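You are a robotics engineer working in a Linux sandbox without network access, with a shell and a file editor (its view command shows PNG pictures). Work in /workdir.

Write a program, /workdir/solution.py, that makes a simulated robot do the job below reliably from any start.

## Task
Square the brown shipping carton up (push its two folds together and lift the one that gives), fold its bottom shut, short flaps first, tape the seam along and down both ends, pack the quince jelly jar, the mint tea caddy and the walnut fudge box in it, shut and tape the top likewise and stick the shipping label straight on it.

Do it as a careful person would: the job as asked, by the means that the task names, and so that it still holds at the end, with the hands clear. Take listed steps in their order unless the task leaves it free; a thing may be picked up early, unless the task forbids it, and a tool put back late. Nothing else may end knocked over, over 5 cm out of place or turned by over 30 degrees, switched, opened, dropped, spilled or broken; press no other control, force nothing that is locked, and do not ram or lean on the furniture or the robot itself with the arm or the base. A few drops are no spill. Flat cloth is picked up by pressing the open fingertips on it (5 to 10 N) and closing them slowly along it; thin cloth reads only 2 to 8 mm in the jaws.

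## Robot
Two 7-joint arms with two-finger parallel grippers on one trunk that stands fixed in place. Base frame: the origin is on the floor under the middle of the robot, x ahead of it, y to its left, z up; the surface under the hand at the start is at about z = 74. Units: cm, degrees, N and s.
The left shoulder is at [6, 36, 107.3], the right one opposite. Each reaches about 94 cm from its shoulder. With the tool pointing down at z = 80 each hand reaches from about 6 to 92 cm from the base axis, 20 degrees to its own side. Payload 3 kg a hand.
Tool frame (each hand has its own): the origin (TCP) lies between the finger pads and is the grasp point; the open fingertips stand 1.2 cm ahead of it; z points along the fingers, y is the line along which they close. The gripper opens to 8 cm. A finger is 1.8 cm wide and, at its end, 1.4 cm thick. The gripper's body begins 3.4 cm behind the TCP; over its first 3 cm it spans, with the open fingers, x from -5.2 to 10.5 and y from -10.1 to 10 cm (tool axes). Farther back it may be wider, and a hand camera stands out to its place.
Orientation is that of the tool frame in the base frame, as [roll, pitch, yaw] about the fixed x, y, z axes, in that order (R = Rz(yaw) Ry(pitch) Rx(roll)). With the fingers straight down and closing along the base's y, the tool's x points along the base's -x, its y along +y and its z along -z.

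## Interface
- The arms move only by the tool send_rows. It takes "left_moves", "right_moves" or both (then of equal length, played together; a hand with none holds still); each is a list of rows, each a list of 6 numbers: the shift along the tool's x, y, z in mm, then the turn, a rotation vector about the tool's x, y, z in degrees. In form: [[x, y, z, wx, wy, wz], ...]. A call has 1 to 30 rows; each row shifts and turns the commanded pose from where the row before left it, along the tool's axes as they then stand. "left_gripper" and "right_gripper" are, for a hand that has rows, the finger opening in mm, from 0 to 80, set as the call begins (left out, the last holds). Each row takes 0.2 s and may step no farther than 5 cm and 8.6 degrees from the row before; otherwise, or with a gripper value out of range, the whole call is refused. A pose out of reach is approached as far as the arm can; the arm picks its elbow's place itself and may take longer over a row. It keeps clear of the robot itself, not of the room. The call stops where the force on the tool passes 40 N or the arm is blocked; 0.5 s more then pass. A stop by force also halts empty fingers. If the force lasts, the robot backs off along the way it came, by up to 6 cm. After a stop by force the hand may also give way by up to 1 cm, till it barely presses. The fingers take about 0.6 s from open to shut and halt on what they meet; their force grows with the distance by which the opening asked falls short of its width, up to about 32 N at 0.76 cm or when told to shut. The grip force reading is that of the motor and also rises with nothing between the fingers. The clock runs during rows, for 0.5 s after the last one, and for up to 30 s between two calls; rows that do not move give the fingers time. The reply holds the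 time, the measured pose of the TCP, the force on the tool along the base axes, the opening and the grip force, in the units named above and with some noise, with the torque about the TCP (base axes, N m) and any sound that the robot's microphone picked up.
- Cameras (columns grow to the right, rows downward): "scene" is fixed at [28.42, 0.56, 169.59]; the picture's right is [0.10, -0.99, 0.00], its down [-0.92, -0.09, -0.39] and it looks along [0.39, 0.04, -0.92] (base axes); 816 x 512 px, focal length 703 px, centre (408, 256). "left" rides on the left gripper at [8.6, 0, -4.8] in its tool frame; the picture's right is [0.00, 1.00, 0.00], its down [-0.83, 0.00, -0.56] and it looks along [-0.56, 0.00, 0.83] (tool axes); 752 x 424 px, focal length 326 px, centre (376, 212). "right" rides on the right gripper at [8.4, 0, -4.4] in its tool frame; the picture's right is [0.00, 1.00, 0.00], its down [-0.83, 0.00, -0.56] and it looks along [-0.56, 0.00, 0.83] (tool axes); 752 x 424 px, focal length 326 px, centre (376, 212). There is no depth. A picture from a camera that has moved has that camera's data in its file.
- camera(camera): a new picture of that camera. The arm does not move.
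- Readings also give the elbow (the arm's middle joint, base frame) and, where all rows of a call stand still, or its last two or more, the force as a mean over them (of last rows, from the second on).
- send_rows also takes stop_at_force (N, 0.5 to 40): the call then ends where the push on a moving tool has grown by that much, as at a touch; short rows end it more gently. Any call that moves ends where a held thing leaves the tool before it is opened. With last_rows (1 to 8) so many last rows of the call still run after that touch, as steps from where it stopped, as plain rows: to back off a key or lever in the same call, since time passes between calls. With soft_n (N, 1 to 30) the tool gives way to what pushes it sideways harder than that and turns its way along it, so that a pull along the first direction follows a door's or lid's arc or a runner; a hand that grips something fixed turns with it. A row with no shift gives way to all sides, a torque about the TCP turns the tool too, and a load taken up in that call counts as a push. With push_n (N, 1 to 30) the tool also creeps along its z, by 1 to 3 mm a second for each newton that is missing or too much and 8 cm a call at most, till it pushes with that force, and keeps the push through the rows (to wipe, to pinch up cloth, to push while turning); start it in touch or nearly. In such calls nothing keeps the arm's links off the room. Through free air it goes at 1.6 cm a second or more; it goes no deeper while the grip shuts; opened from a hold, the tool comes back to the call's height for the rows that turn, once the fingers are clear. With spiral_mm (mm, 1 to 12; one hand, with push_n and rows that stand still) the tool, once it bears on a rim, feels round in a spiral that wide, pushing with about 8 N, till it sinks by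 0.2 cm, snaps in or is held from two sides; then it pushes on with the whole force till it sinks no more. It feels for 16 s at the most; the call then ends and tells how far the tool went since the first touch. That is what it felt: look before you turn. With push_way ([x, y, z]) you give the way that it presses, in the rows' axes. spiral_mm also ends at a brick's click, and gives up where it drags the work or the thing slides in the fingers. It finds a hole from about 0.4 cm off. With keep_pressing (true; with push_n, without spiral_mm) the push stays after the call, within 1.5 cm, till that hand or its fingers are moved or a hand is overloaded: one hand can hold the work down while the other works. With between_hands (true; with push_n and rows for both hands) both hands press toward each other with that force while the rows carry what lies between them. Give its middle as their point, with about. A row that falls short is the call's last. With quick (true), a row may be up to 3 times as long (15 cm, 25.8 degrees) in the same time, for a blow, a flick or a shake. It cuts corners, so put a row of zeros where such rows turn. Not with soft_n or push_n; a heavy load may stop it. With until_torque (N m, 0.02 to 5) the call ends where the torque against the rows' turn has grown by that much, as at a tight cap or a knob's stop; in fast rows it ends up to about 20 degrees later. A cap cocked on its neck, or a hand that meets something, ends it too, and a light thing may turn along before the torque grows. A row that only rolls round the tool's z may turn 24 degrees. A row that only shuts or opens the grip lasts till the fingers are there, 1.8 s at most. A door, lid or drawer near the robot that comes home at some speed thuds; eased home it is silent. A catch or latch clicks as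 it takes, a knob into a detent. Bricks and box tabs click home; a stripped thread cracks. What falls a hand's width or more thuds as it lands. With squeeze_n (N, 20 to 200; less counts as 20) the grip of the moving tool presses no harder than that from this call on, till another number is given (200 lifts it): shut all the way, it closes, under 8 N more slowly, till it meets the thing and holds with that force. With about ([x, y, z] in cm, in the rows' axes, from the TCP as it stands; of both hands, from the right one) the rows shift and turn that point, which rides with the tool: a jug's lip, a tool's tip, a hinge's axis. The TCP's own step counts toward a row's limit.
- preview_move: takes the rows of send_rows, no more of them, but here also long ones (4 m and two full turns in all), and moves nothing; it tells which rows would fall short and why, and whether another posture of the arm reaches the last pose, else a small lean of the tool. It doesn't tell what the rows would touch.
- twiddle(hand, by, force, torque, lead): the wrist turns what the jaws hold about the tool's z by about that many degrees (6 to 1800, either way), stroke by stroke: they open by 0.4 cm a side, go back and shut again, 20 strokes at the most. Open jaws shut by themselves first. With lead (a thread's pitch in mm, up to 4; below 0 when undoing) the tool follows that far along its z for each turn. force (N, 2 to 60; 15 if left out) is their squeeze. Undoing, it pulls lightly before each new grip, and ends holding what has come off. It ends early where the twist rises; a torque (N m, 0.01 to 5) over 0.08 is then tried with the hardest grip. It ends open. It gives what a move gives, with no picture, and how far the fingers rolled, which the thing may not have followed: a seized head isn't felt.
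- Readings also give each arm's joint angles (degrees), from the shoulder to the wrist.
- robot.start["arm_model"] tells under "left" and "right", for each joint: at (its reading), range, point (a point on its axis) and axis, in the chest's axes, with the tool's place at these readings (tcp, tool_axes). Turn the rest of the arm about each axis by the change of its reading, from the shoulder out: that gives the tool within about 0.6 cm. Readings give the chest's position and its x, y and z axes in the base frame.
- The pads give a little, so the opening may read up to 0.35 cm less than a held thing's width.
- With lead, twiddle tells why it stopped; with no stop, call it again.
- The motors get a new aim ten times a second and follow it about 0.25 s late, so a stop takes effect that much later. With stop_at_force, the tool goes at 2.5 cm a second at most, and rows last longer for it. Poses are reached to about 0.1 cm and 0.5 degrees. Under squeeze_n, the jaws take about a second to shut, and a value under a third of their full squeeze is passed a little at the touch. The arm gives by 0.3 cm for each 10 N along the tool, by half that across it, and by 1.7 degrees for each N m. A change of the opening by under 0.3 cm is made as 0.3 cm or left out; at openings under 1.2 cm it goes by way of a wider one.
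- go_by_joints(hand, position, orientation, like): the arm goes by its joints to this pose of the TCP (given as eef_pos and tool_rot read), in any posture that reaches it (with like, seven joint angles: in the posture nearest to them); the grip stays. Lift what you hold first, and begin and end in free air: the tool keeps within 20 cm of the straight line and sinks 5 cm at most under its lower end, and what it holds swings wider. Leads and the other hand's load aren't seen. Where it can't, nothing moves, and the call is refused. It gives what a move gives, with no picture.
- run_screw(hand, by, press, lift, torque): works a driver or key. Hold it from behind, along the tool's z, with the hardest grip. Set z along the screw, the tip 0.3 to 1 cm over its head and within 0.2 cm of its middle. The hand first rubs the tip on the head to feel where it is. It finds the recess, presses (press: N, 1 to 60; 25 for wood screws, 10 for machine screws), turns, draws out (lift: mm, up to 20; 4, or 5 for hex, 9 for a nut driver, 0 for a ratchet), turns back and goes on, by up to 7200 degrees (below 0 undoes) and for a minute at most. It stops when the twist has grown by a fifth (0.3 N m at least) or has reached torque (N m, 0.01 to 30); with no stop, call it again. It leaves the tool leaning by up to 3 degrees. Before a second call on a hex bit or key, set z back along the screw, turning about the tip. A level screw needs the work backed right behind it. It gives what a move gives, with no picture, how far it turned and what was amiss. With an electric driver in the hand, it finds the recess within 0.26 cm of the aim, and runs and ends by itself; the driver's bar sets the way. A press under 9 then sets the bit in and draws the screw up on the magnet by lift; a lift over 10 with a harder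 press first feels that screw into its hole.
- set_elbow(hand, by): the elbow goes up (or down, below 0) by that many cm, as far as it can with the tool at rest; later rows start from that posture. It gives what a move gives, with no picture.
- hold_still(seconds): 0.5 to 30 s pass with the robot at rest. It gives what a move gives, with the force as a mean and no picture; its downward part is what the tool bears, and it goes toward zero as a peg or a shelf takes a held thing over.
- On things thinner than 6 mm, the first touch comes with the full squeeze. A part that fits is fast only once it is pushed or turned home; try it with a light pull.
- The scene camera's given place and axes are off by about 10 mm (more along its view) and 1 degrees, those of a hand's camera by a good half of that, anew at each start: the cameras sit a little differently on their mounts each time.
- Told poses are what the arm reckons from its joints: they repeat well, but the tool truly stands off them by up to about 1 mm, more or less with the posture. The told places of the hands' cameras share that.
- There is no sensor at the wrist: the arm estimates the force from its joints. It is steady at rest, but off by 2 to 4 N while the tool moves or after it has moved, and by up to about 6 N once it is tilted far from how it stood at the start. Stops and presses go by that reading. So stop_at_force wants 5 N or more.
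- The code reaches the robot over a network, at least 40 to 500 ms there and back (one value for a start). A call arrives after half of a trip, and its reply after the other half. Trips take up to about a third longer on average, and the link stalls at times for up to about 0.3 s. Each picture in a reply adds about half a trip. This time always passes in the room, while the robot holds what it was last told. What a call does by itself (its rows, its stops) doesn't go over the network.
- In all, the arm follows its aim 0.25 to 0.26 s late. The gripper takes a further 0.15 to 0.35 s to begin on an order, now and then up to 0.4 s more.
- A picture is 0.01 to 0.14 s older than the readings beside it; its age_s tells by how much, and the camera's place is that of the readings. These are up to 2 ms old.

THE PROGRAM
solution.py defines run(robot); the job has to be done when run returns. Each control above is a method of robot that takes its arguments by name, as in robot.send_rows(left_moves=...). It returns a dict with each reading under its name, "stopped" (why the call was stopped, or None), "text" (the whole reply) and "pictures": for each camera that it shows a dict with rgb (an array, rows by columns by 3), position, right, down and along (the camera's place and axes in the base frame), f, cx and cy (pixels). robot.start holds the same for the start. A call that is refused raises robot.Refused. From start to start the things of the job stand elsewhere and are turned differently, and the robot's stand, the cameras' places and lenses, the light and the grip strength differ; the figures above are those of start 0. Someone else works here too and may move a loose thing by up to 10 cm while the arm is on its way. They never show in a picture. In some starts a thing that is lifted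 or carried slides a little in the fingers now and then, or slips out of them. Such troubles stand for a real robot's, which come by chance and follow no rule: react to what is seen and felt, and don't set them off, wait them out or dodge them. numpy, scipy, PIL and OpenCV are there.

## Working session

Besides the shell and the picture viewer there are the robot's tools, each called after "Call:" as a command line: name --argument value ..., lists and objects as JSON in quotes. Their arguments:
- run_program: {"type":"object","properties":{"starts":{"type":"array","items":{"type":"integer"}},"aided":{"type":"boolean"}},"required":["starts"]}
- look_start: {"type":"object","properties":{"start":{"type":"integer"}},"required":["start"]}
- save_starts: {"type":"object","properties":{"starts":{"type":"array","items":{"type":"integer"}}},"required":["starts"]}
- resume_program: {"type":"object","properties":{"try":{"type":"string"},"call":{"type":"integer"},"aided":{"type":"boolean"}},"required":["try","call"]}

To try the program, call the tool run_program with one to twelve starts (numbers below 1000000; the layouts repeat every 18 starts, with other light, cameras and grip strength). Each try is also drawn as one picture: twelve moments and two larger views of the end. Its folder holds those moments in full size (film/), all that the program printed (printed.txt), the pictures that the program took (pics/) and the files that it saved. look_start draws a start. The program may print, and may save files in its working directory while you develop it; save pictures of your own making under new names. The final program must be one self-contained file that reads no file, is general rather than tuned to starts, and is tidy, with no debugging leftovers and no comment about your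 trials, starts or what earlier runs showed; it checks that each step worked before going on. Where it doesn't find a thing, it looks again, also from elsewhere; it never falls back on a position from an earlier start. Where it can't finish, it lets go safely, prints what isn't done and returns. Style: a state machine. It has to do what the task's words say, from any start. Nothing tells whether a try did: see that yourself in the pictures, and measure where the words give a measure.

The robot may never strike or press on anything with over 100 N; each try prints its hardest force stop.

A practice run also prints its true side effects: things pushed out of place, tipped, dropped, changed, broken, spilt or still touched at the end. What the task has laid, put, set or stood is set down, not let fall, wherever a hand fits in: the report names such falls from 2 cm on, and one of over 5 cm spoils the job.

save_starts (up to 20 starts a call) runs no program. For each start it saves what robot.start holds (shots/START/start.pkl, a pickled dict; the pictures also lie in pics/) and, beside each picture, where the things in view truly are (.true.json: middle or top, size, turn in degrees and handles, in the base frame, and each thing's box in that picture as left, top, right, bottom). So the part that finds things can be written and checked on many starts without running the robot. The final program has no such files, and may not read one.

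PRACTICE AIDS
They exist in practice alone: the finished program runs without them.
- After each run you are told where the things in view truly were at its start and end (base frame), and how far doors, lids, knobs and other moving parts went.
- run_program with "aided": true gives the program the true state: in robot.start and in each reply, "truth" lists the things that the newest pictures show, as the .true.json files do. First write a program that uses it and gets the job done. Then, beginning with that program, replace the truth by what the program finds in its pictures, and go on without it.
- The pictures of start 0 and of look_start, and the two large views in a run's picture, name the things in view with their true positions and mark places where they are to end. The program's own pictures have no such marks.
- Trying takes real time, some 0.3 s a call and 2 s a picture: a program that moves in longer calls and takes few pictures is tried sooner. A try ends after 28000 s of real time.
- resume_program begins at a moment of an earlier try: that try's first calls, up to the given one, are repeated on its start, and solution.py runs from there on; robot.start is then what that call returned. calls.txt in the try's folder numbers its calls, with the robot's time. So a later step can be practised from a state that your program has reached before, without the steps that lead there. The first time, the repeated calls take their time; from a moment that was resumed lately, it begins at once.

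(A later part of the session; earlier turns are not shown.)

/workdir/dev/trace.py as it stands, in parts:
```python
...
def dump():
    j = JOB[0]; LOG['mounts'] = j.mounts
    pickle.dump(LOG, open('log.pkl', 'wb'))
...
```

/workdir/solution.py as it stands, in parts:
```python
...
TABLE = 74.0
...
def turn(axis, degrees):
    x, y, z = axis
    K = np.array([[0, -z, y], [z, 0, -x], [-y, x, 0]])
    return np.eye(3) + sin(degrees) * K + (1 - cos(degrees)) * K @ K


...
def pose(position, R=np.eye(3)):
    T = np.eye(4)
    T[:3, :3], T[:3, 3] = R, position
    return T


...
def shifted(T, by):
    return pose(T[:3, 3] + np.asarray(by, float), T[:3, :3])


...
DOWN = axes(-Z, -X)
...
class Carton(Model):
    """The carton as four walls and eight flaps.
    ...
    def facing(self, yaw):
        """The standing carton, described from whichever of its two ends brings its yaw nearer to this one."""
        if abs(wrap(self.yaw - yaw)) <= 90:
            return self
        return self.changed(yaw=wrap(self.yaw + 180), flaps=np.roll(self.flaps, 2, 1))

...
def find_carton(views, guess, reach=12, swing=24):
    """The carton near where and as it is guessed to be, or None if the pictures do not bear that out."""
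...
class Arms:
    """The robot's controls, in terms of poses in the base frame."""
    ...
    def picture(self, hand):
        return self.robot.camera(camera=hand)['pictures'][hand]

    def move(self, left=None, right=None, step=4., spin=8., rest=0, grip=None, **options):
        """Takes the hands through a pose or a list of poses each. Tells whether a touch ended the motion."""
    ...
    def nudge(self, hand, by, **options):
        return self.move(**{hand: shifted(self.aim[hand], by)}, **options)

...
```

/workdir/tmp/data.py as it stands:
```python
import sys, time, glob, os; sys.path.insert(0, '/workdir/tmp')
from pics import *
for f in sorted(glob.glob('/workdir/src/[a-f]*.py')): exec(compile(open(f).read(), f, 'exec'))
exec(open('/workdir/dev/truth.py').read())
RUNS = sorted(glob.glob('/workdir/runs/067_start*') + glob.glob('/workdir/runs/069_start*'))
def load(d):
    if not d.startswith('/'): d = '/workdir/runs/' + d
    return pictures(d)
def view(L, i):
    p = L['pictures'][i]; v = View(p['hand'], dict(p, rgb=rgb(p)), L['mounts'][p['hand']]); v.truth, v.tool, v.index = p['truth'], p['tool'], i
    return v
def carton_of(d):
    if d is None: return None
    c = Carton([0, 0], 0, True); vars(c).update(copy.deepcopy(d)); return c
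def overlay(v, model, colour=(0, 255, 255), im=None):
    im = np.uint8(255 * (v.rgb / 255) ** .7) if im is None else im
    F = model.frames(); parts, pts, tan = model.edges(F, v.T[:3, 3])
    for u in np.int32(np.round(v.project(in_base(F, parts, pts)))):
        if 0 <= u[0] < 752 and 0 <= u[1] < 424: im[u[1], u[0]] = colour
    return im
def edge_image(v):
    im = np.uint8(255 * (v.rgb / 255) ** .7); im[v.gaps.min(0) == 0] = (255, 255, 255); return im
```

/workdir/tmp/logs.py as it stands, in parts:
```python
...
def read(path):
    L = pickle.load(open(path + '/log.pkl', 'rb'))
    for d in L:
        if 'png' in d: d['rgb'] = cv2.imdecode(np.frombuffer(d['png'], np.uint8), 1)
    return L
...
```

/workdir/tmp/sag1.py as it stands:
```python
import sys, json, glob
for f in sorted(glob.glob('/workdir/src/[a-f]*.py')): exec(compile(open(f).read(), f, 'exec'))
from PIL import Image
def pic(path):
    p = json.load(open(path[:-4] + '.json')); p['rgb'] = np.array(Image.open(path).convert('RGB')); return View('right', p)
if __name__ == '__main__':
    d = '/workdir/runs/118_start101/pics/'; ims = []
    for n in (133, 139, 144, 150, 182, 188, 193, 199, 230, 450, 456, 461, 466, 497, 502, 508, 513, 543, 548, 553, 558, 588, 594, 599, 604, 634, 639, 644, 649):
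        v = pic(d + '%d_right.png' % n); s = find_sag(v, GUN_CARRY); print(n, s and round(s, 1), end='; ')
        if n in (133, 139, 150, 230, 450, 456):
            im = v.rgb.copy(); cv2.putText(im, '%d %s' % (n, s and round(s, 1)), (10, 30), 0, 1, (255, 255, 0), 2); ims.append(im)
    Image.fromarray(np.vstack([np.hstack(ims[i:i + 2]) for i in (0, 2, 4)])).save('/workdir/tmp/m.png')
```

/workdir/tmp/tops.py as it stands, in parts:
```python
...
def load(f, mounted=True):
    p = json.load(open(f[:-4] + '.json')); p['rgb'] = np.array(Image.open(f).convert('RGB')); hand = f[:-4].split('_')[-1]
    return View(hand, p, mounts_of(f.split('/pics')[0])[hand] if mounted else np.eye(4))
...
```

View /workdir/runs/120_start118/film.png

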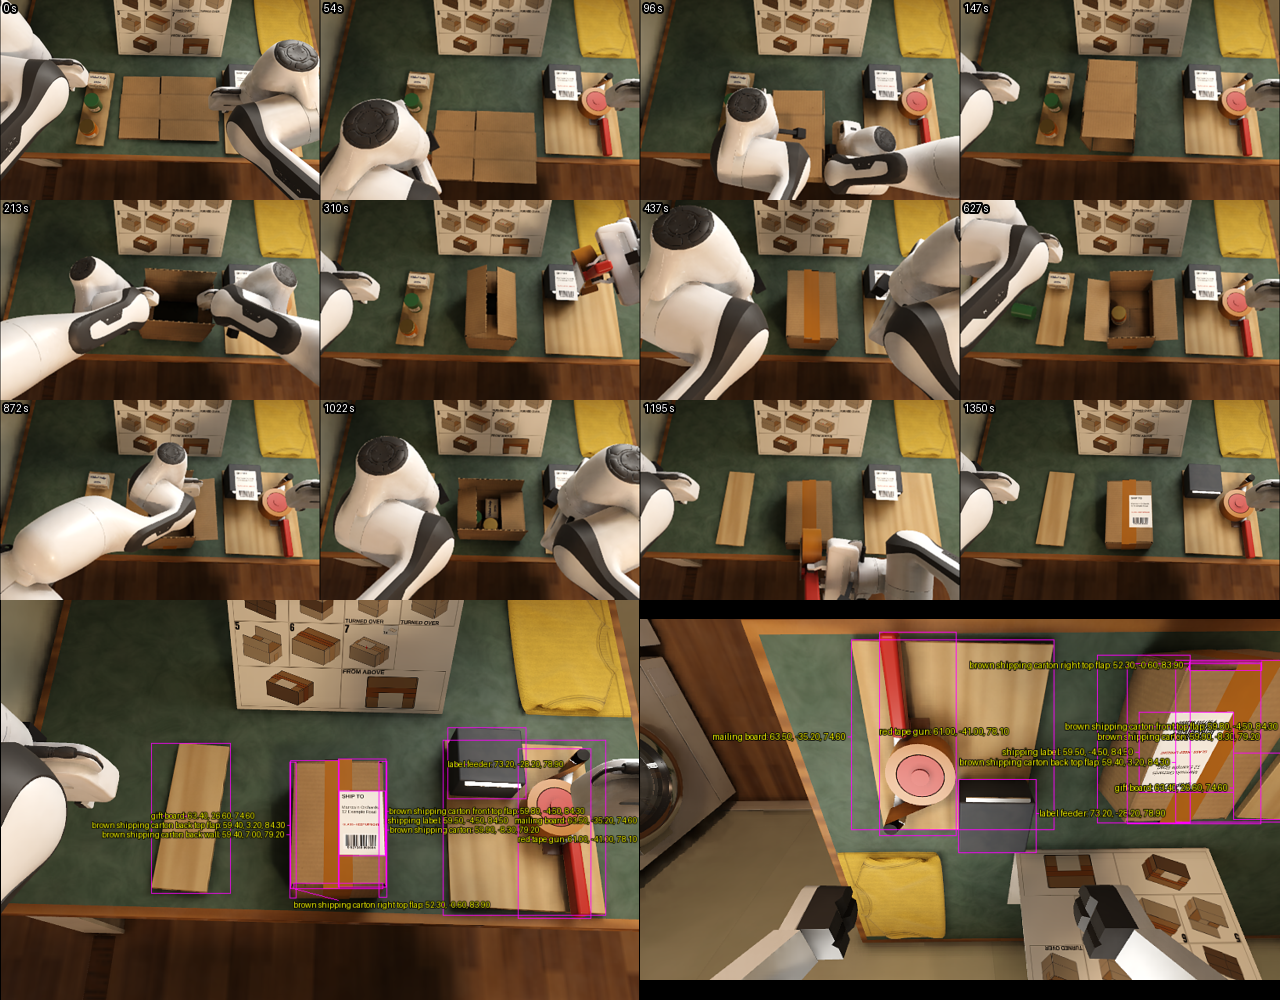

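```bash
cd /workdir && export OMP_NUM_THREADS=1 && sed -n 1433,1525p solution.py && sed -n 1661,1764p solution.py && tail -5 runs/120_start118/calls.txt && python3 - <<'E'
from PIL import Image
import numpy as np, glob, cv2
tiles=[]
for d in sorted(glob.glob('runs/120_*')):
    f=sorted(glob.glob(d+'/film/11_*'))[0]
    im=np.array(Image.open(f).convert('RGB'))[140:340,255:425].astype(float)
    im=np.uint8(255*(im/np.percentile(im,97)).clip(0,1)**.55)
    im=cv2.resize(im,(255,300),interpolation=cv2.INTER_CUBIC)
    cv2.putText(im,d[-3:],(5,22),0,.8,(255,255,0),2); tiles.append(im)
Image.fromarray(np.vstack([np.hstack(tiles[i:i+6]) for i in (0,6)])).save('tmp/near_ends.png')
E
```

```text
    def tape(self):
        """Runs one strip up the far end, along the seam and down the near end. Tape that takes hold is heard to rip."""
        arms = self.arms
        self.see_carton('left')
        if not self.stands_at(0, 2):
            return 'return_gun'
        C = self.carton.T
        gun = functools.partial(gun_pose, C, self.sag)
        arms.move(left=seam_hold_pose(C, -8, 16, 35), grip=80)
        arms.move(left=seam_hold_pose(C, -8, 7, 35), step=.6)
        arms.move(left=seam_hold_pose(C, -8, 6.2, 35), step=.3, rest=2, grip=40)
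        arms.move(left=seam_hold_pose(C, -8, 4.5, 35), step=.3)
        idle = self.tape_far_end(gun)
        arms.sounds.clear()
        arms.move(left=seam_hold_pose(C, -8, 4.7, 35), step=.3)
        arms.stroke('right', -10.4 * C[:3, 0], -Z, 12.5, idle)
        arms.nudge('left', 4 * Z - 2 * C[:3, 0], step=.6)
        arms.park('left')
        arms.stroke('right', -10.7 * C[:3, 0], -Z, 12.5, idle)
        self.carton.flaps[0], self.carton.taped[0] = 90, True
        self.ends_taped = self.tape_near_end(gun)
        return 'return_gun'

    def tape_far_end(self, gun):
        """Rolls the tape up the far end and onto the top. Returns the hand's force reading out of touch.

        A weak grip gives before the roller presses hard enough. Where the tape does not take, it is dabbed on.
        """
        arms = self.arms
        arms.sounds.clear()
        for x in (11.7, 11.2, 10.7):
            arms.carry(right=[gun(14.5, 9, -10), gun(14.5, 1.05, -10)])
            for stretches, z in enumerate((1.05, 2.9, 4.7), 1):
                arms.move(right=gun(x, z, -10), step=.3, rest=2)
                for step in (1, 2):
                    if arms.rips() < stretches:
                        arms.move(right=gun(13.2, z, -10), step=.5)
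                        arms.move(right=gun(x - .5, z, -10), step=step, rest=2)
            arms.move(right=[gun(12.9, 5.2, -10), gun(12.7, 7.6, -10), gun(10.4, 7.6, -6)], step=.35, spin=1, rest=2)
            if arms.rips() >= 3:
                idle = arms.force('right')
                arms.move(right=gun(10.4, 4.5, -6), step=.2, stop_at_force=6)
                if arms.rips() >= 3:
                    return idle
        raise Setback('the tape did not take hold on the far end')

    def tape_near_end(self, gun):
        """Rolls the tape down the near end and tears it off. Tells whether it took hold there in one piece."""
        arms, C, before = self.arms, self.carton.T, len(self.arms.sounds)
        arms.nudge('right', 1.2 * Z, step=.4)
        arms.move(right=[gun(-11.2, 6.8, 15), gun(-11.7, 7.1, 32), gun(-12, 7.4, 46), gun(-12.4, 7.3, 60)], step=.6, spin=4)
        arms.move(left=seam_hold_pose(C, 4.7, 13, 6), grip=60)
        arms.move(left=seam_hold_pose(C, 4.7, 6, 6), step=1)
        arms.move(left=seam_hold_pose(C, 4.7, 4.6, 6), step=.3)
        arms.move(right=gun(-14, 6, 65), step=.6, spin=4)
        for force in (8, 11, 14):
            arms.move(right=gun(-13.6, 4.4, 75), step=.6, spin=4, rest=3)
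            idle = arms.force('right')
            arms.stroke('right', 0 * Z, C[:3, 0], force, idle, lead_in=9)
            arms.stroke('right', -2.9 * Z, C[:3, 0], force, idle, step=.25, lead_in=0)
            arms.nudge('right', -2 * C[:3, 0], step=.6)
            if len(arms.sounds) > before:
                break
        arms.nudge('left', 9 * Z, step=2)
        arms.park('left')
        arms.carry(right=[gun(-15, 8, 60), gun(-12, 14, 20)])
        return arms.sounds[:before + 1] == ['rip'] * (before + 1)

    def return_gun(self):
        arms, place = self.arms, self.gun_place
        try:
            arms.carry(right=GUN_CARRY)
        except OutOfReach:
            arms.jump('right', GUN_CARRY, GUN_JOINTS)
        arms.carry(right=[shifted(place, 14 * Z), shifted(place, 3 * Z)])
        arms.move(right=shifted(place, -.6 * Z), step=.3, stop_at_force=9)
        arms.grip('right', 45)
        self.held, self.things['gun'] = None, place @ np.linalg.inv(GUN_GRIP)
        arms.nudge('right', 14 * Z, step=2)
        arms.park('right')
        return 'check_tape'

    def check_tape(self):
        carton = self.see_carton()
        carton.taped[0] = carton.taped[0] and is_taped(self.views, carton)
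        if not (carton.taped[0] and self.ends_taped):
            return 'fold_long_flaps'
        bottom, self.gun_place = self.end == 'bottom', None
        self.done.add('taping the ' + self.end)
        return 'tip_over' if bottom else 'take_label'

    # ------------------------------------------------------------ gifts

    def take_label(self):
        """Pinches the end of the label that stands out from the feeder and peels it off."""
        arms = self.arms
        arms.park('left')
        end = pose([-LABEL[0], 0, LABEL[2]])
        L = self.see_thing('label', 'right', lambda T: T @ end @ pose(14 * Z, DOWN)) @ end
        arms.jump('right', label_pose(L, -3, 14, 52), LABEL_JOINTS)
        arms.move(right=label_pose(L, -2.5, 5, 52), step=1.5, grip=26)
        if arms.move(right=[label_pose(L, x, 0, 52) for x in (-2, 1.5)], step=.5, stop_at_force=12):
            raise Setback('the fingers ran into the label feeder')
        arms.move(right=label_pose(L, 1.6, 1, 52), step=.25, rest=4, grip=0, squeeze_n=200)
        self.held = 'label'
        arms.move(right=[label_pose(L, x, z, 52) for x, z in ((3, 4), (5, 8))], step=.5)
        arms.move(right=label_pose(L, 4, 14, 52), step=1)
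        return 'stick_label'

    def stick_label(self):
        """Lets the label's free end touch down on the right long flap and lays the rest down behind it."""
        arms = self.arms
        F = self.see_carton('left').T @ pose([0, -3.7, LID])
        arms.move(right=label_pose(F, -2.4, 12, 62), step=1.5)
        arms.move(right=[label_pose(F, *at) for at in ((-2.4, 6.5, 62), (-2.6, 5.2, 62), (-3.2, 3.8, 60), (-3.6, 2.6, 54), (-3.8, 2, 48))],
                  step=.4, spin=2)
        arms.grip('right', 12)
        self.held = None
        arms.move(right=[label_pose(F, x, z, 48) for x, z in ((-8, 2), (-10, 5))], step=.3)
        arms.move(right=label_pose(F, -10, 18, 48))
        arms.jump('right', PARK['right'], EASY_JOINTS['right'])
        return 'smooth_label'

    def smooth_label(self):
        arms = self.arms
        carton = self.see_carton()
        label = find_stuck_label(self.views, carton)
        if label is None:
            return 'take_label'
        arms.park('left')
        spots = [label @ pose([x, 0, TIP], DOWN) for x in np.linspace(4.7, -4.7, 7)]
        arms.move(right=shifted(spots[0], 6 * Z), grip=30)
        arms.move(right=shifted(spots[0], Z), step=1)
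        if not arms.nudge('right', -2 * Z, step=.2, stop_at_force=6):
            raise Setback('the fingers did not meet the label')
        touch = arms.aim['right'][2, 3]
        arms.move(right=[lifted(T, touch + z) for T in spots for z in (.9, -.3, -.3, .9)], step=.4)
        arms.nudge('right', 16 * Z, step=3)
        return 'check_label'

    def check_label(self):
        carton = self.see_carton()
        label = find_stuck_label(self.views, carton)
        if label is not None and abs(wrap(yaw_of(label) - carton.yaw, 180)) < 8:
            self.done.add('sticking the label on')
        return None

    # ------------------------------------------------------------ setbacks

    def recover(self, state):
        """Brings the hands up out of the work and names the state to go on with."""
        arms = self.arms
        arms.wait(1)
        carrier = 'left' if self.held in GIFTS else 'right'
        if self.held is None or self.held != 'label' and not arms.holds(carrier):
            self.held = carrier = None
        arms.settle()
        for hand in HANDS:
            if hand != carrier:
                arms.grip(hand, max(30, 10 * arms.width(hand) + 6))
            T = arms.aim[hand] @ pose(-1.5 * Z * (hand != carrier))
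            low = lifted(T, max(T[2, 3], LOW))
            with contextlib.suppress(OutOfReach):
                arms.move(**{hand: [T, low, self.off_wall(low), self.off_wall(lifted(T, max(T[2, 3], 110)))]}, step=1.5)
        arms.park(*(hand for hand in HANDS if hand != carrier))
        return (RESUME_HOLDING if self.held else RESUME_EMPTY).get(state, state)

    def let_go(self):
        """Puts back what a hand still holds and clears the work."""
        if self.held == 'gun':
            self.return_gun()
        elif self.held in GIFTS:
            self.draw_back()
            self.release_gift(self.gift_place, rolled_joints(self.gift_place))
        self.arms.park(*HANDS)


def run(robot):
    job, state, visits, trouble = Job(robot), 'survey', collections.Counter(), None
    while state:
        stage = state, job.end, len(job.packed)
        job.visit = visits[stage]
        visits[stage] += 1
        if job.visit == VISITS:
            break
        try:
            state = getattr(job, state)()
        except Setback as setback:
            trouble = setback
            for attempt in range(3):
                with contextlib.suppress(Setback):
                    state = job.recover(state)
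                    break
    with contextlib.suppress(Setback):
        job.let_go()
    undone = [step for step in STEPS if step not in job.done]
    print(f'Not done: {", ".join(undone)}. Last trouble: {trouble}.' if undone else 'The carton is packed, taped and labelled.')
511 1343.1 s send_rows
512 1345.8 s send_rows
513 1346.0 s camera
514 1346.2 s camera
515 1349.6 s send_rows
```

View /workdir/tmp/near_ends.png

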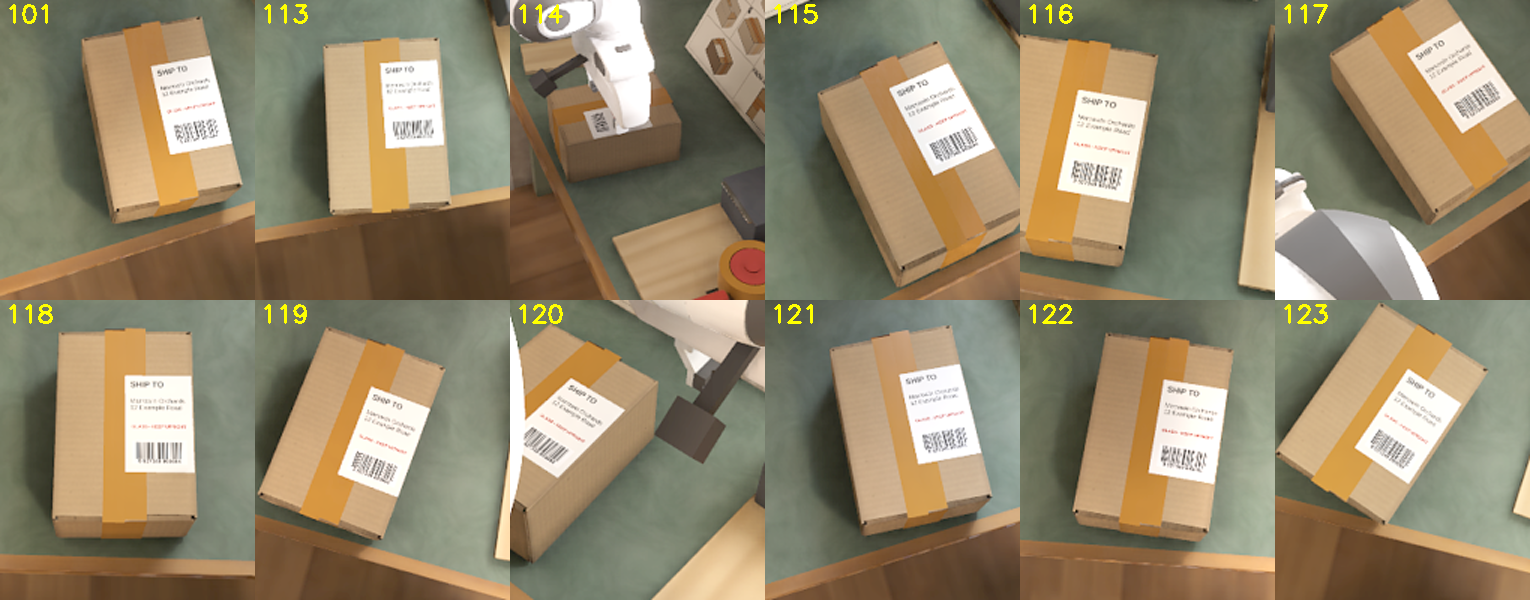

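```bash
cd /workdir && cat build.py && ls -t tmp/*.py | head -40 && grep -ln "legs\|inspect\|end wall" tmp/*.py; sed -n 683,850p solution.py; sed -n 1030,1100p solution.py
```

```text
"""python3 build.py final|aided|shadow [extra files] [--resume RUN CALL] [--until STATE[:END]]"""
import sys, glob, re, pickle
mode = sys.argv[1]; args = sys.argv[2:]
s = ''.join(open(f).read() for f in sorted(glob.glob('/workdir/src/*.py')))
if mode != 'final':
    names = sorted(set(re.findall(r"'([a-z_]+)'", s)) - {'due', 'end'} & set(re.findall(r'    def (\w+)\(self\):', s)) | {'survey', 'recover'})
    s += '\nSTATES_DEV = %r\n' % names + open('/workdir/dev/truth.py').read() + open('/workdir/dev/trace.py').read() + open(f'/workdir/dev/{mode}.py').read()
    for a in args:
        if a.endswith('.py'): s += open(a).read()
    if '--until' in args:
        st, _, end = args[args.index('--until') + 1].partition(':')
        s += f"\n_u = Job.{st}\nJob.{st} = lambda self: None if {end!r} in ('', self.end) else _u(self)\n"
    if '--resume' in args:
        run, call = args[args.index('--resume') + 1:][:2]
        name, state = pickle.load(open(f'/workdir/runs/{run}/log.pkl', 'rb'))['saves'][int(call)]
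        if 'wall' not in state['things']:
            G = {}; exec(open('/workdir/tmp/data.py').read(), G); L = G['load'](run)
            state['things']['wall'] = G['find_edge']([G['view'](L, i) for i in range(8)], [78, 85, 74.], -G['Y'])
        s += f"""
_state = pickle.loads({pickle.dumps(state, 2)!r})
def _resume(self):
    self.arms.wait(.5); self.arms.settle(); vars(self).update(_state); NCALL[0] += {call}
    c = self.carton; self.carton = Carton([0, 0], 0, True); vars(self.carton).update(c)
    return {name!r}
Job.survey = _resume
_Arms = Arms.__init__
def _ai(self, robot):
    self.robot, self.sounds = robot, []; self.reading = robot.hold_still(seconds=.5); self.settle()
Arms.__init__ = _ai
"""
open('/workdir/solution.py', 'w').write(s)
print(mode, len(s.split('\n')), 'lines')
tmp/ends.py
tmp/tops.py
tmp/seq.py
tmp/sag5.py
tmp/solution_118.py
tmp/sag4.py
tmp/sag3.py
tmp/sag2.py
tmp/sag1.py
tmp/pics.py
tmp/w4.py
tmp/w3.py
tmp/w2.py
tmp/w1.py
tmp/e8.py
tmp/e7.py
tmp/e6.py
tmp/e5.py
tmp/e4.py
tmp/t5.py
tmp/e3.py
tmp/t4.py
tmp/e2.py
tmp/t3.py
tmp/t2.py
tmp/t1.py
tmp/e1.py
tmp/c7.py
tmp/lab.py
tmp/c6.py
tmp/c5.py
tmp/c4.py
tmp/c3.py
tmp/c2.py
tmp/c1.py
tmp/rips.py
tmp/far.py
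tmp/snd.py
tmp/tgun.py
tmp/fk.py
tmp/solution_118.py
# ---------------------------------------------------------------- arms

class Setback(Exception):
    """A step did not go as planned."""


class OutOfReach(Setback):
    """An arm stopped short of a pose."""


CAMERA = pose([8.5, 0, -4.6], axes([-.562, 0, .827], Y))
WRIST = -21 * Z
SHOULDER, REACH = (6, 36), 79   # the left shoulder, and how far from it the wrist gets over the table
PARK = both(lambda side: pose([52, 34 * side, 113], DOWN))
EASY_JOINTS = both(lambda side: np.array([-side, -16, 5 * side, 130, side, 62, 3 * side], float))


def sight(eye, target, heading=None):
    """Tool pose that puts the hand's camera at eye, looking at target."""
    along = unit(np.subtract(target, eye))
    ahead = Z if heading is None else [cos(heading), sin(heading), 1]
    return pose(eye, axes(along, np.cross(ahead, along))) @ np.linalg.inv(CAMERA)


def row(A, B):
    spin = Rotation.from_matrix(A[:3, :3].T @ B[:3, :3]).as_rotvec(degrees=True)
    return [*(10 * local(A, B[:3, 3])).tolist(), *spin.tolist()]


class Arms:
    """The robot's controls, in terms of poses in the base frame."""

    def __init__(self, robot):
        self.robot, self.reading, self.sounds = robot, robot.start, []
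        self.settle()

    def at(self, hand):
        R = Rotation.from_euler('xyz', self.reading[hand + '_tool_rot'], degrees=True).as_matrix()
        return pose(self.reading[hand + '_eef_pos'], R)

    def force(self, hand):
        return np.array(self.reading[hand + '_ft_force'])

    def width(self, hand):
        return self.reading[hand + '_grip_width']

    def holds(self, hand, force=3):
        """Whether the fingers press on something thick with at least this force."""
        return self.width(hand) > 1.5 and self.reading[hand + '_gripper_force'] > force

    def settle(self):
        """Takes the measured poses as the commanded ones, as the robot does after a stop."""
        self.aim = {hand: self.at(hand) for hand in HANDS}

    def call(self, control, **arguments):
        try:
            self.reading = getattr(self.robot, control)(**arguments)
        except self.robot.Refused as refusal:
            self.settle()
            raise Setback(f'a motion was refused ({refusal})')
        self.sounds += re.findall(r'\w+', ' '.join(re.findall(r'heard:(.*)', self.reading['text'])))
        return self.reading['stopped']

    def wait(self, seconds):
        self.call('hold_still', seconds=seconds)

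    def picture(self, hand):
        return self.robot.camera(camera=hand)['pictures'][hand]

    def move(self, left=None, right=None, step=4., spin=8., rest=0, grip=None, **options):
        """Takes the hands through a pose or a list of poses each. Tells whether a touch ended the motion."""
        ways = {hand: np.reshape(way, (-1, 4, 4)) for hand, way in zip(HANDS, (left, right)) if way is not None}
        track = {hand: [self.aim[hand]] for hand in ways}
        for goals in zip(*ways.values()):
            legs = [(poses[-1], goal) for poses, goal in zip(track.values(), goals)]
            count = max(1, math.ceil(np.max([np.divide(apart(*leg), (step, spin)) for leg in legs]) - 1e-6))
            for poses, leg in zip(track.values(), legs):
                poses += [blend(*leg, k / count) for k in range(1, count + 1)]
        rows = {hand: [row(a, b) for a, b in zip(poses, poses[1:])] + [[0.] * 6] * rest for hand, poses in track.items()}
        if grip is not None:
            options.update({hand + '_gripper': float(min(grip, 80)) for hand in ways})
        for first in range(0, max(map(len, rows.values())), 30):
            stopped = self.call('send_rows', **{hand + '_moves': rows[hand][first:first + 30] for hand in ways}, **options)
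            if stopped:
                self.settle()
                if 'stop_at_force' in options and 'changed by' in stopped:
                    return True
                raise Setback(stopped)
            self.aim.update({hand: poses[min(first + 30, len(poses) - 1)] for hand, poses in track.items()})
            short = any(np.max(np.divide(apart(self.aim[hand], self.at(hand)), (3.5, 12))) > 1 for hand in ways)
            if short or 'push_n' in options or 'out of reach' in self.reading['text']:
                self.aim.update({hand: self.at(hand) for hand in ways})
            if short and 'push_n' not in options:
                raise OutOfReach('a pose was out of reach')
        return False

    def carry(self, **options):
        """Moves gently enough for a heavy thing to stay in the fingers."""
        return self.move(step=1.1, spin=3, **options)

    def nudge(self, hand, by, **options):
        return self.move(**{hand: shifted(self.aim[hand], by)}, **options)

    def grip(self, hand, opening, **options):
        """Sets the opening in mm and returns the width between the fingers in cm."""
        self.nudge(hand, [0, 0, 0], grip=opening, rest=5, **options)
        return self.width(hand)

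    def stroke(self, hand, by, toward, force, idle, step=.4, lead_in=3):
        """Moves a hand along a surface while it presses toward it. idle is its force reading out of touch."""
        T, push = self.aim[hand], float(np.clip(force - idle @ toward, 1, 30))
        self.move(**{hand: [T] * lead_in + [shifted(T, by)]}, step=step, push_n=push, push_way=(toward @ T[:3, :3]).tolist())

    def rips(self):
        """How often tape was heard to take hold since it last snapped."""
        return list(itertools.takewhile(lambda sound: sound != 'snap', reversed(self.sounds))).count('rip')

    def jump(self, hand, T, like):
        """Goes to a pose by the joints, into the posture nearest to the given one."""
        angles = Rotation.from_matrix(T[:3, :3]).as_euler('xyz', degrees=True)
        stopped = self.call('go_by_joints', hand=hand, position=T[:3, 3].tolist(), orientation=angles.tolist(),
                            like=[float(q) for q in like])
        self.settle()
        if stopped:
            raise Setback(stopped)

    def twisted(self, hand):
        return abs(self.reading[hand + '_joint angles'] - EASY_JOINTS[hand])[[0, 2, 4]].max() > 55

    def park(self, *hands):
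        """Brings hands that are clear of the work to their resting poses, in an untwisted posture."""
        with contextlib.suppress(OutOfReach):
            self.move(**{hand: PARK[hand] for hand in hands}, spin=7, grip=80)
        for hand in hands:
            if abs(self.reading[hand + '_joint angles'] - EASY_JOINTS[hand]).max() > 25:
                self.jump(hand, PARK[hand], EASY_JOINTS[hand])
        self.aim.update({hand: self.at(hand) for hand in hands})


# ---------------------------------------------------------------- where the hands go

TIP = 1.2
SIDEWAYS = axes(-Z, -Y)
FOLD, FOLD_OPENING, FOLD_OFFSET = 19.4, 14, -2.4   # the TCP's y at the touch, the opening, the TCP's x
ROLLER = np.array([-17., -3.3, .2])
PROD = 8.                                          # from the grip to where a sagging gun is pushed back
GUN_GRIP = pose([-3.1, -1.7, 4.2], DOWN)
GUN_CARRY = pose([62, -20, 117], axes(Y, Z))
GUN_JOINTS = [0, 10, -5, 115, 88, 95, 50]
LABEL_JOINTS = [-5, 25, 15, 123, -150, 30, 60]
RIGHTING_JOINTS = [0, 10, -8, 125, 150, 40, 20]
LOW = TABLE + 18                                   # the TCP's height at which the wrist passes under the fittings on the wall

# Eye, target and heading of the left camera's first views; the right one takes their mirror images.
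SURVEY = np.array([[44, 26, 122, 74, 12, 74, -10], [58, 42, 118, 76, 8, 74, -70],
                   [42, 20, 110, 90, 14, 78, 25], [58, 24, 118, 68, 18, 74, -25]], float)
LOOKS = np.array([[-13, 23, 33], [-20, 17, 31], [-4, 24, 30]], float)

# For each gift: the tool's roll and yaw in the carton, the grip in the gift's frame, the gift's width, the openings to
# close to in turn until it is held, and the TCP's way down. The fudge box would be dented by fingers told to shut.
Berth = collections.namedtuple('Berth', 'roll yaw grip width openings way')
BERTHS = {
    'jar': Berth(12, -90, [0, 0, 6.1], 5.4, [0], [[0, 4.15, 16], [0, 4.15, 6.3]]),
    'caddy': Berth(0, 0, [0, 0, 6.8], 5.2, [0], [[4.4, 1.2, 18.5], [4.4, 1.2, 12], [5.7, 1.5, 11], [5.7, 1.5, 7.4]]),
    'fudge': Berth(5, -90, [0, 1.5, 3.9], 4.6, [42, 39, 36, 33], [[-.6, -1.7, 16], [-.6, -1.7, 5.4]]),
}


class Job:
    """The state machine. A state looks, acts on what is still to do, and names the state to follow."""

    def __init__(self, robot):
        self.arms = Arms(robot)
        self.mounts = both(lambda side: np.eye(4))
        self.things, self.views = {}, []
        self.carton = self.edge = self.site = self.heading = None
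        self.held = self.gun_place = self.gift_place = None
        self.packed, self.done = [], set()
        self.visit, self.sag, self.ends_taped, self.held_by_lid = 0, 0., False, False

    @property
    def end(self):
        return 'top' if 'taping the bottom' in self.done else 'bottom'

    @property
    def due(self):
        """The gift to be packed next."""
        return next((name for name in GIFTS if name not in self.packed), None)

    # ------------------------------------------------------------ looking

    def off_wall(self, T):
        """A pose of the hand, moved in as far as the fittings on the wall require."""
        if self.things.get('wall') is None:
            return T
        return shifted(T, -Y * max(0, local(self.things['wall'], apply(T, [0 * Z, WRIST]))[:, 1].max() + 15))

    def look(self, **poses):
        twisted = [hand for hand in poses if self.arms.twisted(hand)]
        if twisted:
            self.arms.park(*twisted)
        with contextlib.suppress(OutOfReach):
            self.arms.move(**{hand: self.off_wall(T) for hand, T in poses.items()}, spin=7, rest=1, grip=80)
        self.arms.aim.update({hand: self.arms.at(hand) for hand in poses})
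        return [self.snap(hand) for hand in poses]

    def snap(self, hand):
        return View(hand, self.arms.picture(hand), self.mounts[hand])

    def see_carton(self, *hands):
        """Brings the carton's model up to date, from other places too if one look does not do."""
        centre, self.views = self.carton.T[:3, 3], []
        for offset in LOOKS:
            eyes = both(lambda side: np.maximum(centre + offset * [1, side, 1], [0, -99, 113]))
            self.views += self.look(**{hand: sight(eyes[hand], centre) for hand in hands or HANDS})
            found = find_carton(self.views, self.carton)
            if found:
                break
        else:
            found = find_lost_carton(self.views, self.carton)
        if not found:
            raise Setback('the carton is not where it can be seen')
        self.carton = found
        return found

    def look_round(self, hand, T):
        """Yields views of a place from one side after another."""
        for offset in LOOKS:
            yield from self.look(**{hand: sight(T[:3, 3] + offset * [1, .4 * HANDS[hand], 1.2], T[:3, 3])})

    def locate(self, name, T):
        """Notes where a thing is, at the height of what it rests on: a board, the mat or a flap."""
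        on_board = clearance([lifted(T, TABLE)[:3, 3]], {board: self.things[board] for board in BOARDS}) < 0
        self.things[name] = T if T[2, 3] > TABLE + 5 else lifted(T, TABLE if on_board or name == 'label' else TABLE - BOARD)
        return self.things[name]

    def see_thing(self, name, hand, hover, kind=Thing):
        """Finds a thing from the pose that hover gives for it, and follows it if it has been moved."""
        for attempt in range(4):
```

```bash
cd /workdir && for d in runs/120_*; do echo "$d $(tail -1 $d/calls.txt)"; done; ls runs | tail -45 | tr '\n' ' '
```

```text
runs/120_start101 431 1243.4 s send_rows
runs/120_start113 382 1201.9 s send_rows
runs/120_start114 410 1169.7 s send_rows
runs/120_start115 412 1275.3 s send_rows
runs/120_start116 423 1259.7 s send_rows
runs/120_start117 410 1263.9 s send_rows
runs/120_start118 515 1349.6 s send_rows
runs/120_start119 384 1056.4 s send_rows
runs/120_start120 437 1136.5 s send_rows
runs/120_start121 412 1110.5 s send_rows
runs/120_start122 405 1205.9 s send_rows
runs/120_start123 383 1041.0 s send_rows
104_start93 104_start94 104_start95 104_start96 104_start97 104_start98 104_start99 105_start99 106_start96 107_start91 108_start91 109_start91 110_start91 111_start91 112_start91 113_start91 114_start91 115_start96 116_start96 117_start99 118_start101 118_start102 118_start103 118_start104 118_start105 118_start106 118_start107 118_start108 118_start109 118_start110 118_start111 118_start112 119_start99 120_start101 120_start113 120_start114 120_start115 120_start116 120_start117 120_start118 120_start119 120_start120 120_start121 120_start122 120_start123 
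```

```bash
cd /workdir && cp solution.py tmp/solution_final_120.py && md5sum tmp/solution_final_120.py && ls dev; sed -n 1218,1280p solution.py; sed -n 252,273p solution.py; python3 - <<'E'
import json,glob
f=glob.glob('shots/1000/**/*scene*.true.json',recursive=True)[0]
t=json.load(open(f))
for x in (t if isinstance(t,list) else t.get('things',t)): print(str(x)[:200])
E
```

```text
7ac0d43c81039c6fb70fb34b5a6ebeef  tmp/solution_final_120.py
aided.py
blind.py
blk.py
c1.py
c2.py
c3.py
d1.py
drop.py
drop2.py
e1.py
e2.py
e3.py
e4.py
e5.py
e6.py
e7.py
e8.py
f1.py
f2.py
f3.py
f4.py
f5.py
f6.py
f7.py
f8.py
g1.py
g2.py
h1.py
h2.py
h3.py
h4.py
h5.py
h6.py
kin.py
l1.py
l2.py
lib0.py
lib1.py
lib2.py
p1.py
plan.py
q1.py
q2.py
q3.py
q4.py
q5.py
q6.py
q7.py
s1.py
s2.py
s3.py
s4.py
seed.py
shadow.py
t1.py
t2.py
t3.py
t4.py
t5.py
t6.py
t7.py
tools.py
trace.py
truth.py
u1.py
u2.py
v1.py
w2.py
wall.py
watch.py
x1.py
        return 'fold_short_flaps' if self.end == 'bottom' else 'spread_flaps'

    def pinch(self, hand):
        if not .1 < self.arms.grip(hand, 0, squeeze_n=200) < 1:
            raise Setback('the fingers missed the flap')

    def stands_at(self, yaw, leeway=1):
        off, turned = np.linalg.norm(self.carton.place - self.site), abs(wrap(self.carton.yaw - self.heading - yaw, 180))
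        return not self.carton.lying and off < 2.5 * leeway and turned < 8 * leeway

    def swing(self, yaw):
        """Drags the carton to the work site by a long flap, turned to this yaw."""
        goal = self.carton.changed(place=self.site.copy(), yaw=self.heading + yaw)
        yaws = [90 + wrap(carton.yaw - 90) for carton in (self.carton, goal)]
        hand = 'left' if np.mean(yaws) - self.heading < 100 else 'right'
        self.drag(hand, pose([0, WIDTH + .15, LONG_HINGE + 6], turn(Z, 180 * (min(yaws) > 81)) @ DOWN), goal)

    def shove(self, place):
        """Drags the open carton to a place by its near short flap."""
        goal = self.carton.changed(place=place.copy(), yaw=self.heading)
        self.drag('left', pose([-LENGTH - .15, 0, SHORT_HINGE + 6], turn(Z, -90) @ DOWN), goal)

    def drag(self, hand, grip, goal):
        """Pinches a flap and slides the standing carton to the goal."""
        self.arms.park(other_hand(hand))
        self.arms.move(**{hand: shifted(self.carton.T @ grip, 7 * Z)}, grip=55)
        self.arms.move(**{hand: self.carton.T @ grip}, step=1.5)
        self.pinch(hand)
        way = [blend(self.carton.T, goal.T, k / 12) @ grip for k in range(1, 13)]
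        self.carton = goal
        self.arms.move(**{hand: way}, step=.8, spin=4)
        self.arms.grip(hand, 30)
        self.arms.nudge(hand, 9 * Z, step=2)

    def clamp(self, way):
        """Takes the carton between both hands and leads it through these poses."""
        arms = self.arms
        arms.move(**both(lambda side: shifted(clamp_pose(way[0], side, 11), 9 * Z)), spin=6, grip=50)
        arms.move(**both(lambda side: clamp_pose(way[0], side, 9.5)), step=1.5)
        arms.move(**both(lambda side: clamp_pose(way[0], side, 7.6)), step=.2)
        arms.move(**both(lambda side: [clamp_pose(T, side, 7.6) for T in way[1:-1]]))
        arms.move(**both(lambda side: clamp_pose(way[-1], side, 7.6)), step=.2)
        arms.move(**both(lambda side: clamp_pose(way[-1], side, 11)), step=.5)
        arms.move(**both(lambda side: shifted(clamp_pose(way[-1], side, 14), 12 * Z)))
        arms.park(*HANDS)

    def slide_back(self):
        """Brings the shut carton back to the work site."""
        goal = self.carton.changed(place=self.site.copy(), yaw=self.heading)
        self.clamp([blend(self.carton.T, goal.T, k / 20) for k in range(21)])
        self.carton = goal
        return 'fold_long_flaps'

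    def tip_over(self):
        """Lays the carton on an end, its open side toward the robot."""
        carton = self.carton.facing(0)
        self.carton = carton.flipped().changed(place=np.array([max(62, self.edge + 8), self.site[1]]), yaw=0, lying=True)
        C, E = carton.T, self.carton.T @ pose([0, 0, 0], turn(Y, 180))
        self.clamp([C] + [carton.grounded(blend(C, E, k / 18), min(1.2, .5 + .3 * k)) for k in range(19)] + [E])
        return 'stand_up'

    # ------------------------------------------------------------ flaps

BOARD = 1.2
GIFTS = {'jar': 7.1, 'caddy': 7.5, 'fudge': 4.}  # heights, in the order of packing
ROUND, RADIUS = ('jar', 'caddy'), 2.65
AXIS = (BOARD + RADIUS) * Z                      # the middle of a round gift that lies on its side
BOARDS = {'gift board': tuple(GIFTS), 'mailing board': ('gun', 'label')}
LABEL = np.array([5.7, 3.8, 8.7])                # half length, half width, height on the feeder

# Room that each thing takes up, as ranges of x, y and z in its own frame, whose origin is on the table.
BULK = {
    'mailing board': [((-16.5, 16.5), (-13.75, 13.75), (-2, BOARD))],
    'gift board': [((-14.5, 14.5), (-5, 5), (-2, BOARD))],
    'label': [((-3.3, 8.5), (-6, 6), (0, 8.7)), ((-5.7, 0), (-3.8, 3.8), (8, 8.8))],
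    'gun': [((-15.3, 0), (-2.7, -.7), (0, 5.6)), ((-1.7, 9.3), (-2, 4), (0, 7)), ((1, 6.6), (-4.6, 6.5), (0, 7)),
            ((9, 15.4), (-6.3, 0), (0, 7))],
    'jar': [((-2.7, 2.7), (-2.7, 2.7), (0, 8.3))],
    'caddy': [((-2.6, 2.6), (-2.6, 2.6), (0, 8.7))],
    'fudge': [((-2.3, 2.3), (-3.75, 3.75), (0, 5.2))],
    'open carton': [((-12, 12), (-8.5, 8.5), (0, 18)), ((-12, 12), (-16, 16), (9.5, 13.5))],
    'wall': [((-60, 60), (2.6, 50), (0, 100))],   # from the mat's left edge
}


{'name': 'brown shipping carton', 'centre': [64.2, 6.5, 74.2], 'size': [22.0, 10.1, 0.4], 'yaw': -90.0, 'tilt': 0, 'foot_top_z': [74.0, 74.3]}
{'name': 'quince jelly jar', 'centre': [54.0, 27.1, 78.7], 'size': [5.4, 5.4, 7.1], 'yaw': -93.0, 'tilt': 0, 'foot_top_z': [75.2, 82.3], 'box': [280, 305, 318, 331]}
{'name': 'brown shipping carton inside', 'top': [59.7, 6.5, 81.8], 'size': [20.8, 13.8], 'yaw': -90.0}
{'name': 'mint tea caddy', 'centre': [63.4, 26.6, 78.9], 'size': [5.2, 5.2, 7.5], 'yaw': -93.0, 'tilt': 0, 'foot_top_z': [75.2, 82.7], 'box': [271, 249, 309, 284]}
{'name': 'walnut fudge box', 'centre': [72.9, 26.0, 77.2], 'size': [7.5, 4.6, 4.0], 'yaw': -93.0, 'tilt': 0, 'foot_top_z': [75.2, 79.2], 'box': [259, 198, 309, 234]}
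{'name': 'shipping label', 'centre': [70.5, -28.2, 82.7], 'size': [7.6, 11.4, 0.0], 'yaw': -91.0, 'tilt': 0, 'foot_top_z': [82.6, 82.8]}
{'name': 'brown shipping carton back wall', 'centre': [64.2, -8.5, 75.1], 'moves': 'turns', 'axis': [-1.0, 0.0, 0.0], 'pivot': [64.2, -19.5, 74.9], 'now': 178.0, 'shut_open': [90.0, 0.0], 'box': [417,
{'name': 'brown shipping carton back top flap', 'centre': [73.1, -8.5, 75.1], 'handles': [[76.1, -8.5, 75.1]], 'moves': 'turns', 'axis': [0.0, 1.0, 0.0], 'pivot': [69.3, -8.5, 75.1], 'now': 0.0, 'shut
{'name': 'brown shipping carton back bottom flap', 'centre': [55.3, -8.5, 75.1], 'handles': [[52.3, -12.1, 75.1]], 'moves': 'turns', 'axis': [0.0, -1.0, 0.0], 'pivot': [59.1, -8.5, 75.1], 'now': 0.0, 
{'name': 'label feeder', 'centre': [73.1, -28.2, 78.9], 'size': [12.0, 11.8, 7.5], 'yaw': -91.0, 'tilt': 0, 'foot_top_z': [75.2, 82.7]}
{'name': 'brown shipping carton front top flap', 'centre': [73.1, 6.5, 74.2], 'handles': [[76.1, 6.5, 74.2]], 'moves': 'turns', 'axis': [0.0, -1.0, 0.0], 'pivot': [69.3, 6.5, 74.2], 'now': 0.0, 'shut_
{'name': 'brown shipping carton front bottom flap', 'centre': [55.3, 6.5, 74.2], 'handles': [[52.3, 10.1, 74.2]], 'moves': 'turns', 'axis': [0.0, 1.0, 0.0], 'pivot': [59.1, 6.5, 74.2], 'now': 0.0, 'sh
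{'name': 'brown shipping carton left wall', 'centre': [64.2, 10.0, 74.8], 'moves': 'turns', 'axis': [-1.0, 0.0, 0.0], 'pivot': [64.2, 2.5, 74.9], 'now': 2.0, 'shut_open': [90.0, 0.0], 'box': [338, 210
{'name': 'brown shipping carton left top flap', 'centre': [72.7, 10.0, 74.8], 'handles': [[75.7, 10.0, 74.8]], 'moves': 'turns', 'axis': [0.0, 1.0, -0.03], 'pivot': [68.9, 10.0, 74.8], 'now': 0.0, 'sh
{'name': 'brown shipping carton left bottom flap', 'centre': [55.7, 10.0, 74.8], 'handles': [[52.7, 7.6, 74.9]], 'moves': 'turns', 'axis': [0.0, -1.0, 0.03], 'pivot': [59.5, 10.0, 74.8], 'now': 0.0, '
{'name': 'mailing board', 'centre': [63.4, -35.2, 74.6], 'size': [27.5, 33.0, 1.2], 'yaw': -91.0, 'tilt': 0, 'foot_top_z': [74.0, 75.2], 'box': [543, 96, 721, 296]}
```

View /workdir/runs/120_start114/film.png

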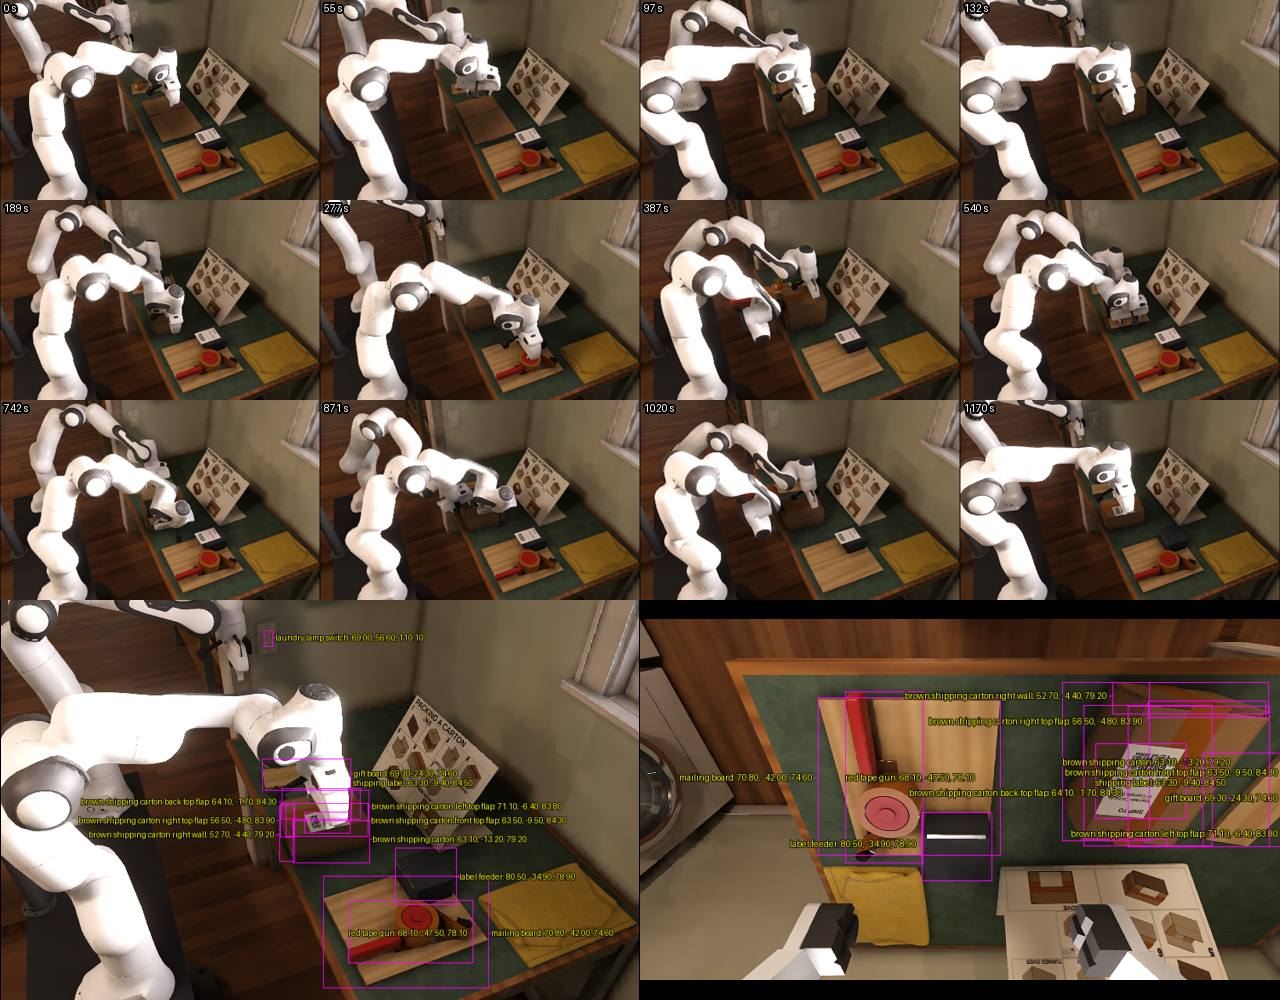

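```bash
cd /workdir && export OMP_NUM_THREADS=1 && cat > tmp/mkinspect.py <<'E'
exec(open('/workdir/tmp/tops.py').read().rsplit("if __name__", 1)[0])
CS = {}
for d in sorted(glob.glob('/workdir/runs/120_*')):
    views = [load(f) for f in sorted(glob.glob(d + '/pics/*.png'))[-2:]]
    a = views[0]; t = (TABLE + 5.3 - a.T[2, 3]) / a.T[2, 2]; c = Carton(a.T[:3, 3] + t * a.T[:3, 2], 0, False); c.taped = [True, True]; c.flaps[:] = 90
    c = find_carton(views, c, 8, 30).facing(0)
    n, t = open(d + '/calls.txt').readlines()[-1].split()[:2]
    CS[float(t)] = (d.split('start')[-1], c.T.round(4).tolist()); print(d[-3:], n, t, c.T[:3, 3].round(1), round(c.yaw, 1))
pickle.dump(CS, open('/workdir/tmp/cs.pkl', 'wb'))
s = open('/workdir/tmp/solution_final_120.py').read() + f'''

CS = {CS!r}
def run(robot):
    arms = Arms(robot)
    key = min(CS, key=lambda t: abs(t - robot.start['t']))
    name, C = CS[key][0], np.array(CS[key][1]); print(name, key, robot.start['t'])
    for x in (-27, 24):
        T = C @ pose([x, 9, 19], turn(Z, -90) @ DOWN)
        with contextlib.suppress(OutOfReach):
            arms.move(left=[shifted(T, 10 * Z), T], spin=7, rest=2)
        arms.picture('left')
        with contextlib.suppress(OutOfReach):
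            arms.nudge('left', 10 * Z)
'''
open('/workdir/solution.py', 'w').write(s)
E
python3 tmp/mkinspect.py
```

```text
101 431 1243.4 [63.9 -5.6 79.3] -7.0
113 382 1201.9 [61.6 -5.5 79.3] -7.0
114 410 1169.7 [63.8 -5.7 79.3] -6.2
115 412 1275.3 [ 57.6 -10.8  79.3] -1.0
116 423 1259.7 [59.6 -0.6 79.3] -0.3
117 410 1263.9 [59.6  4.4 79.3] 0.3
118 515 1349.6 [59.6 -0.7 79.3] 0.6
119 384 1056.4 [63.7 -5.9 79.3] -5.4
120 437 1136.5 [59.9 -5.7 79.3] 0.0
121 412 1110.5 [63.8 -5.8 79.3] -6.6
122 405 1205.9 [ 64.1 -10.4  79.3] -6.2
123 383 1041.0 [69.  -5.7 79.3] -20.8
```

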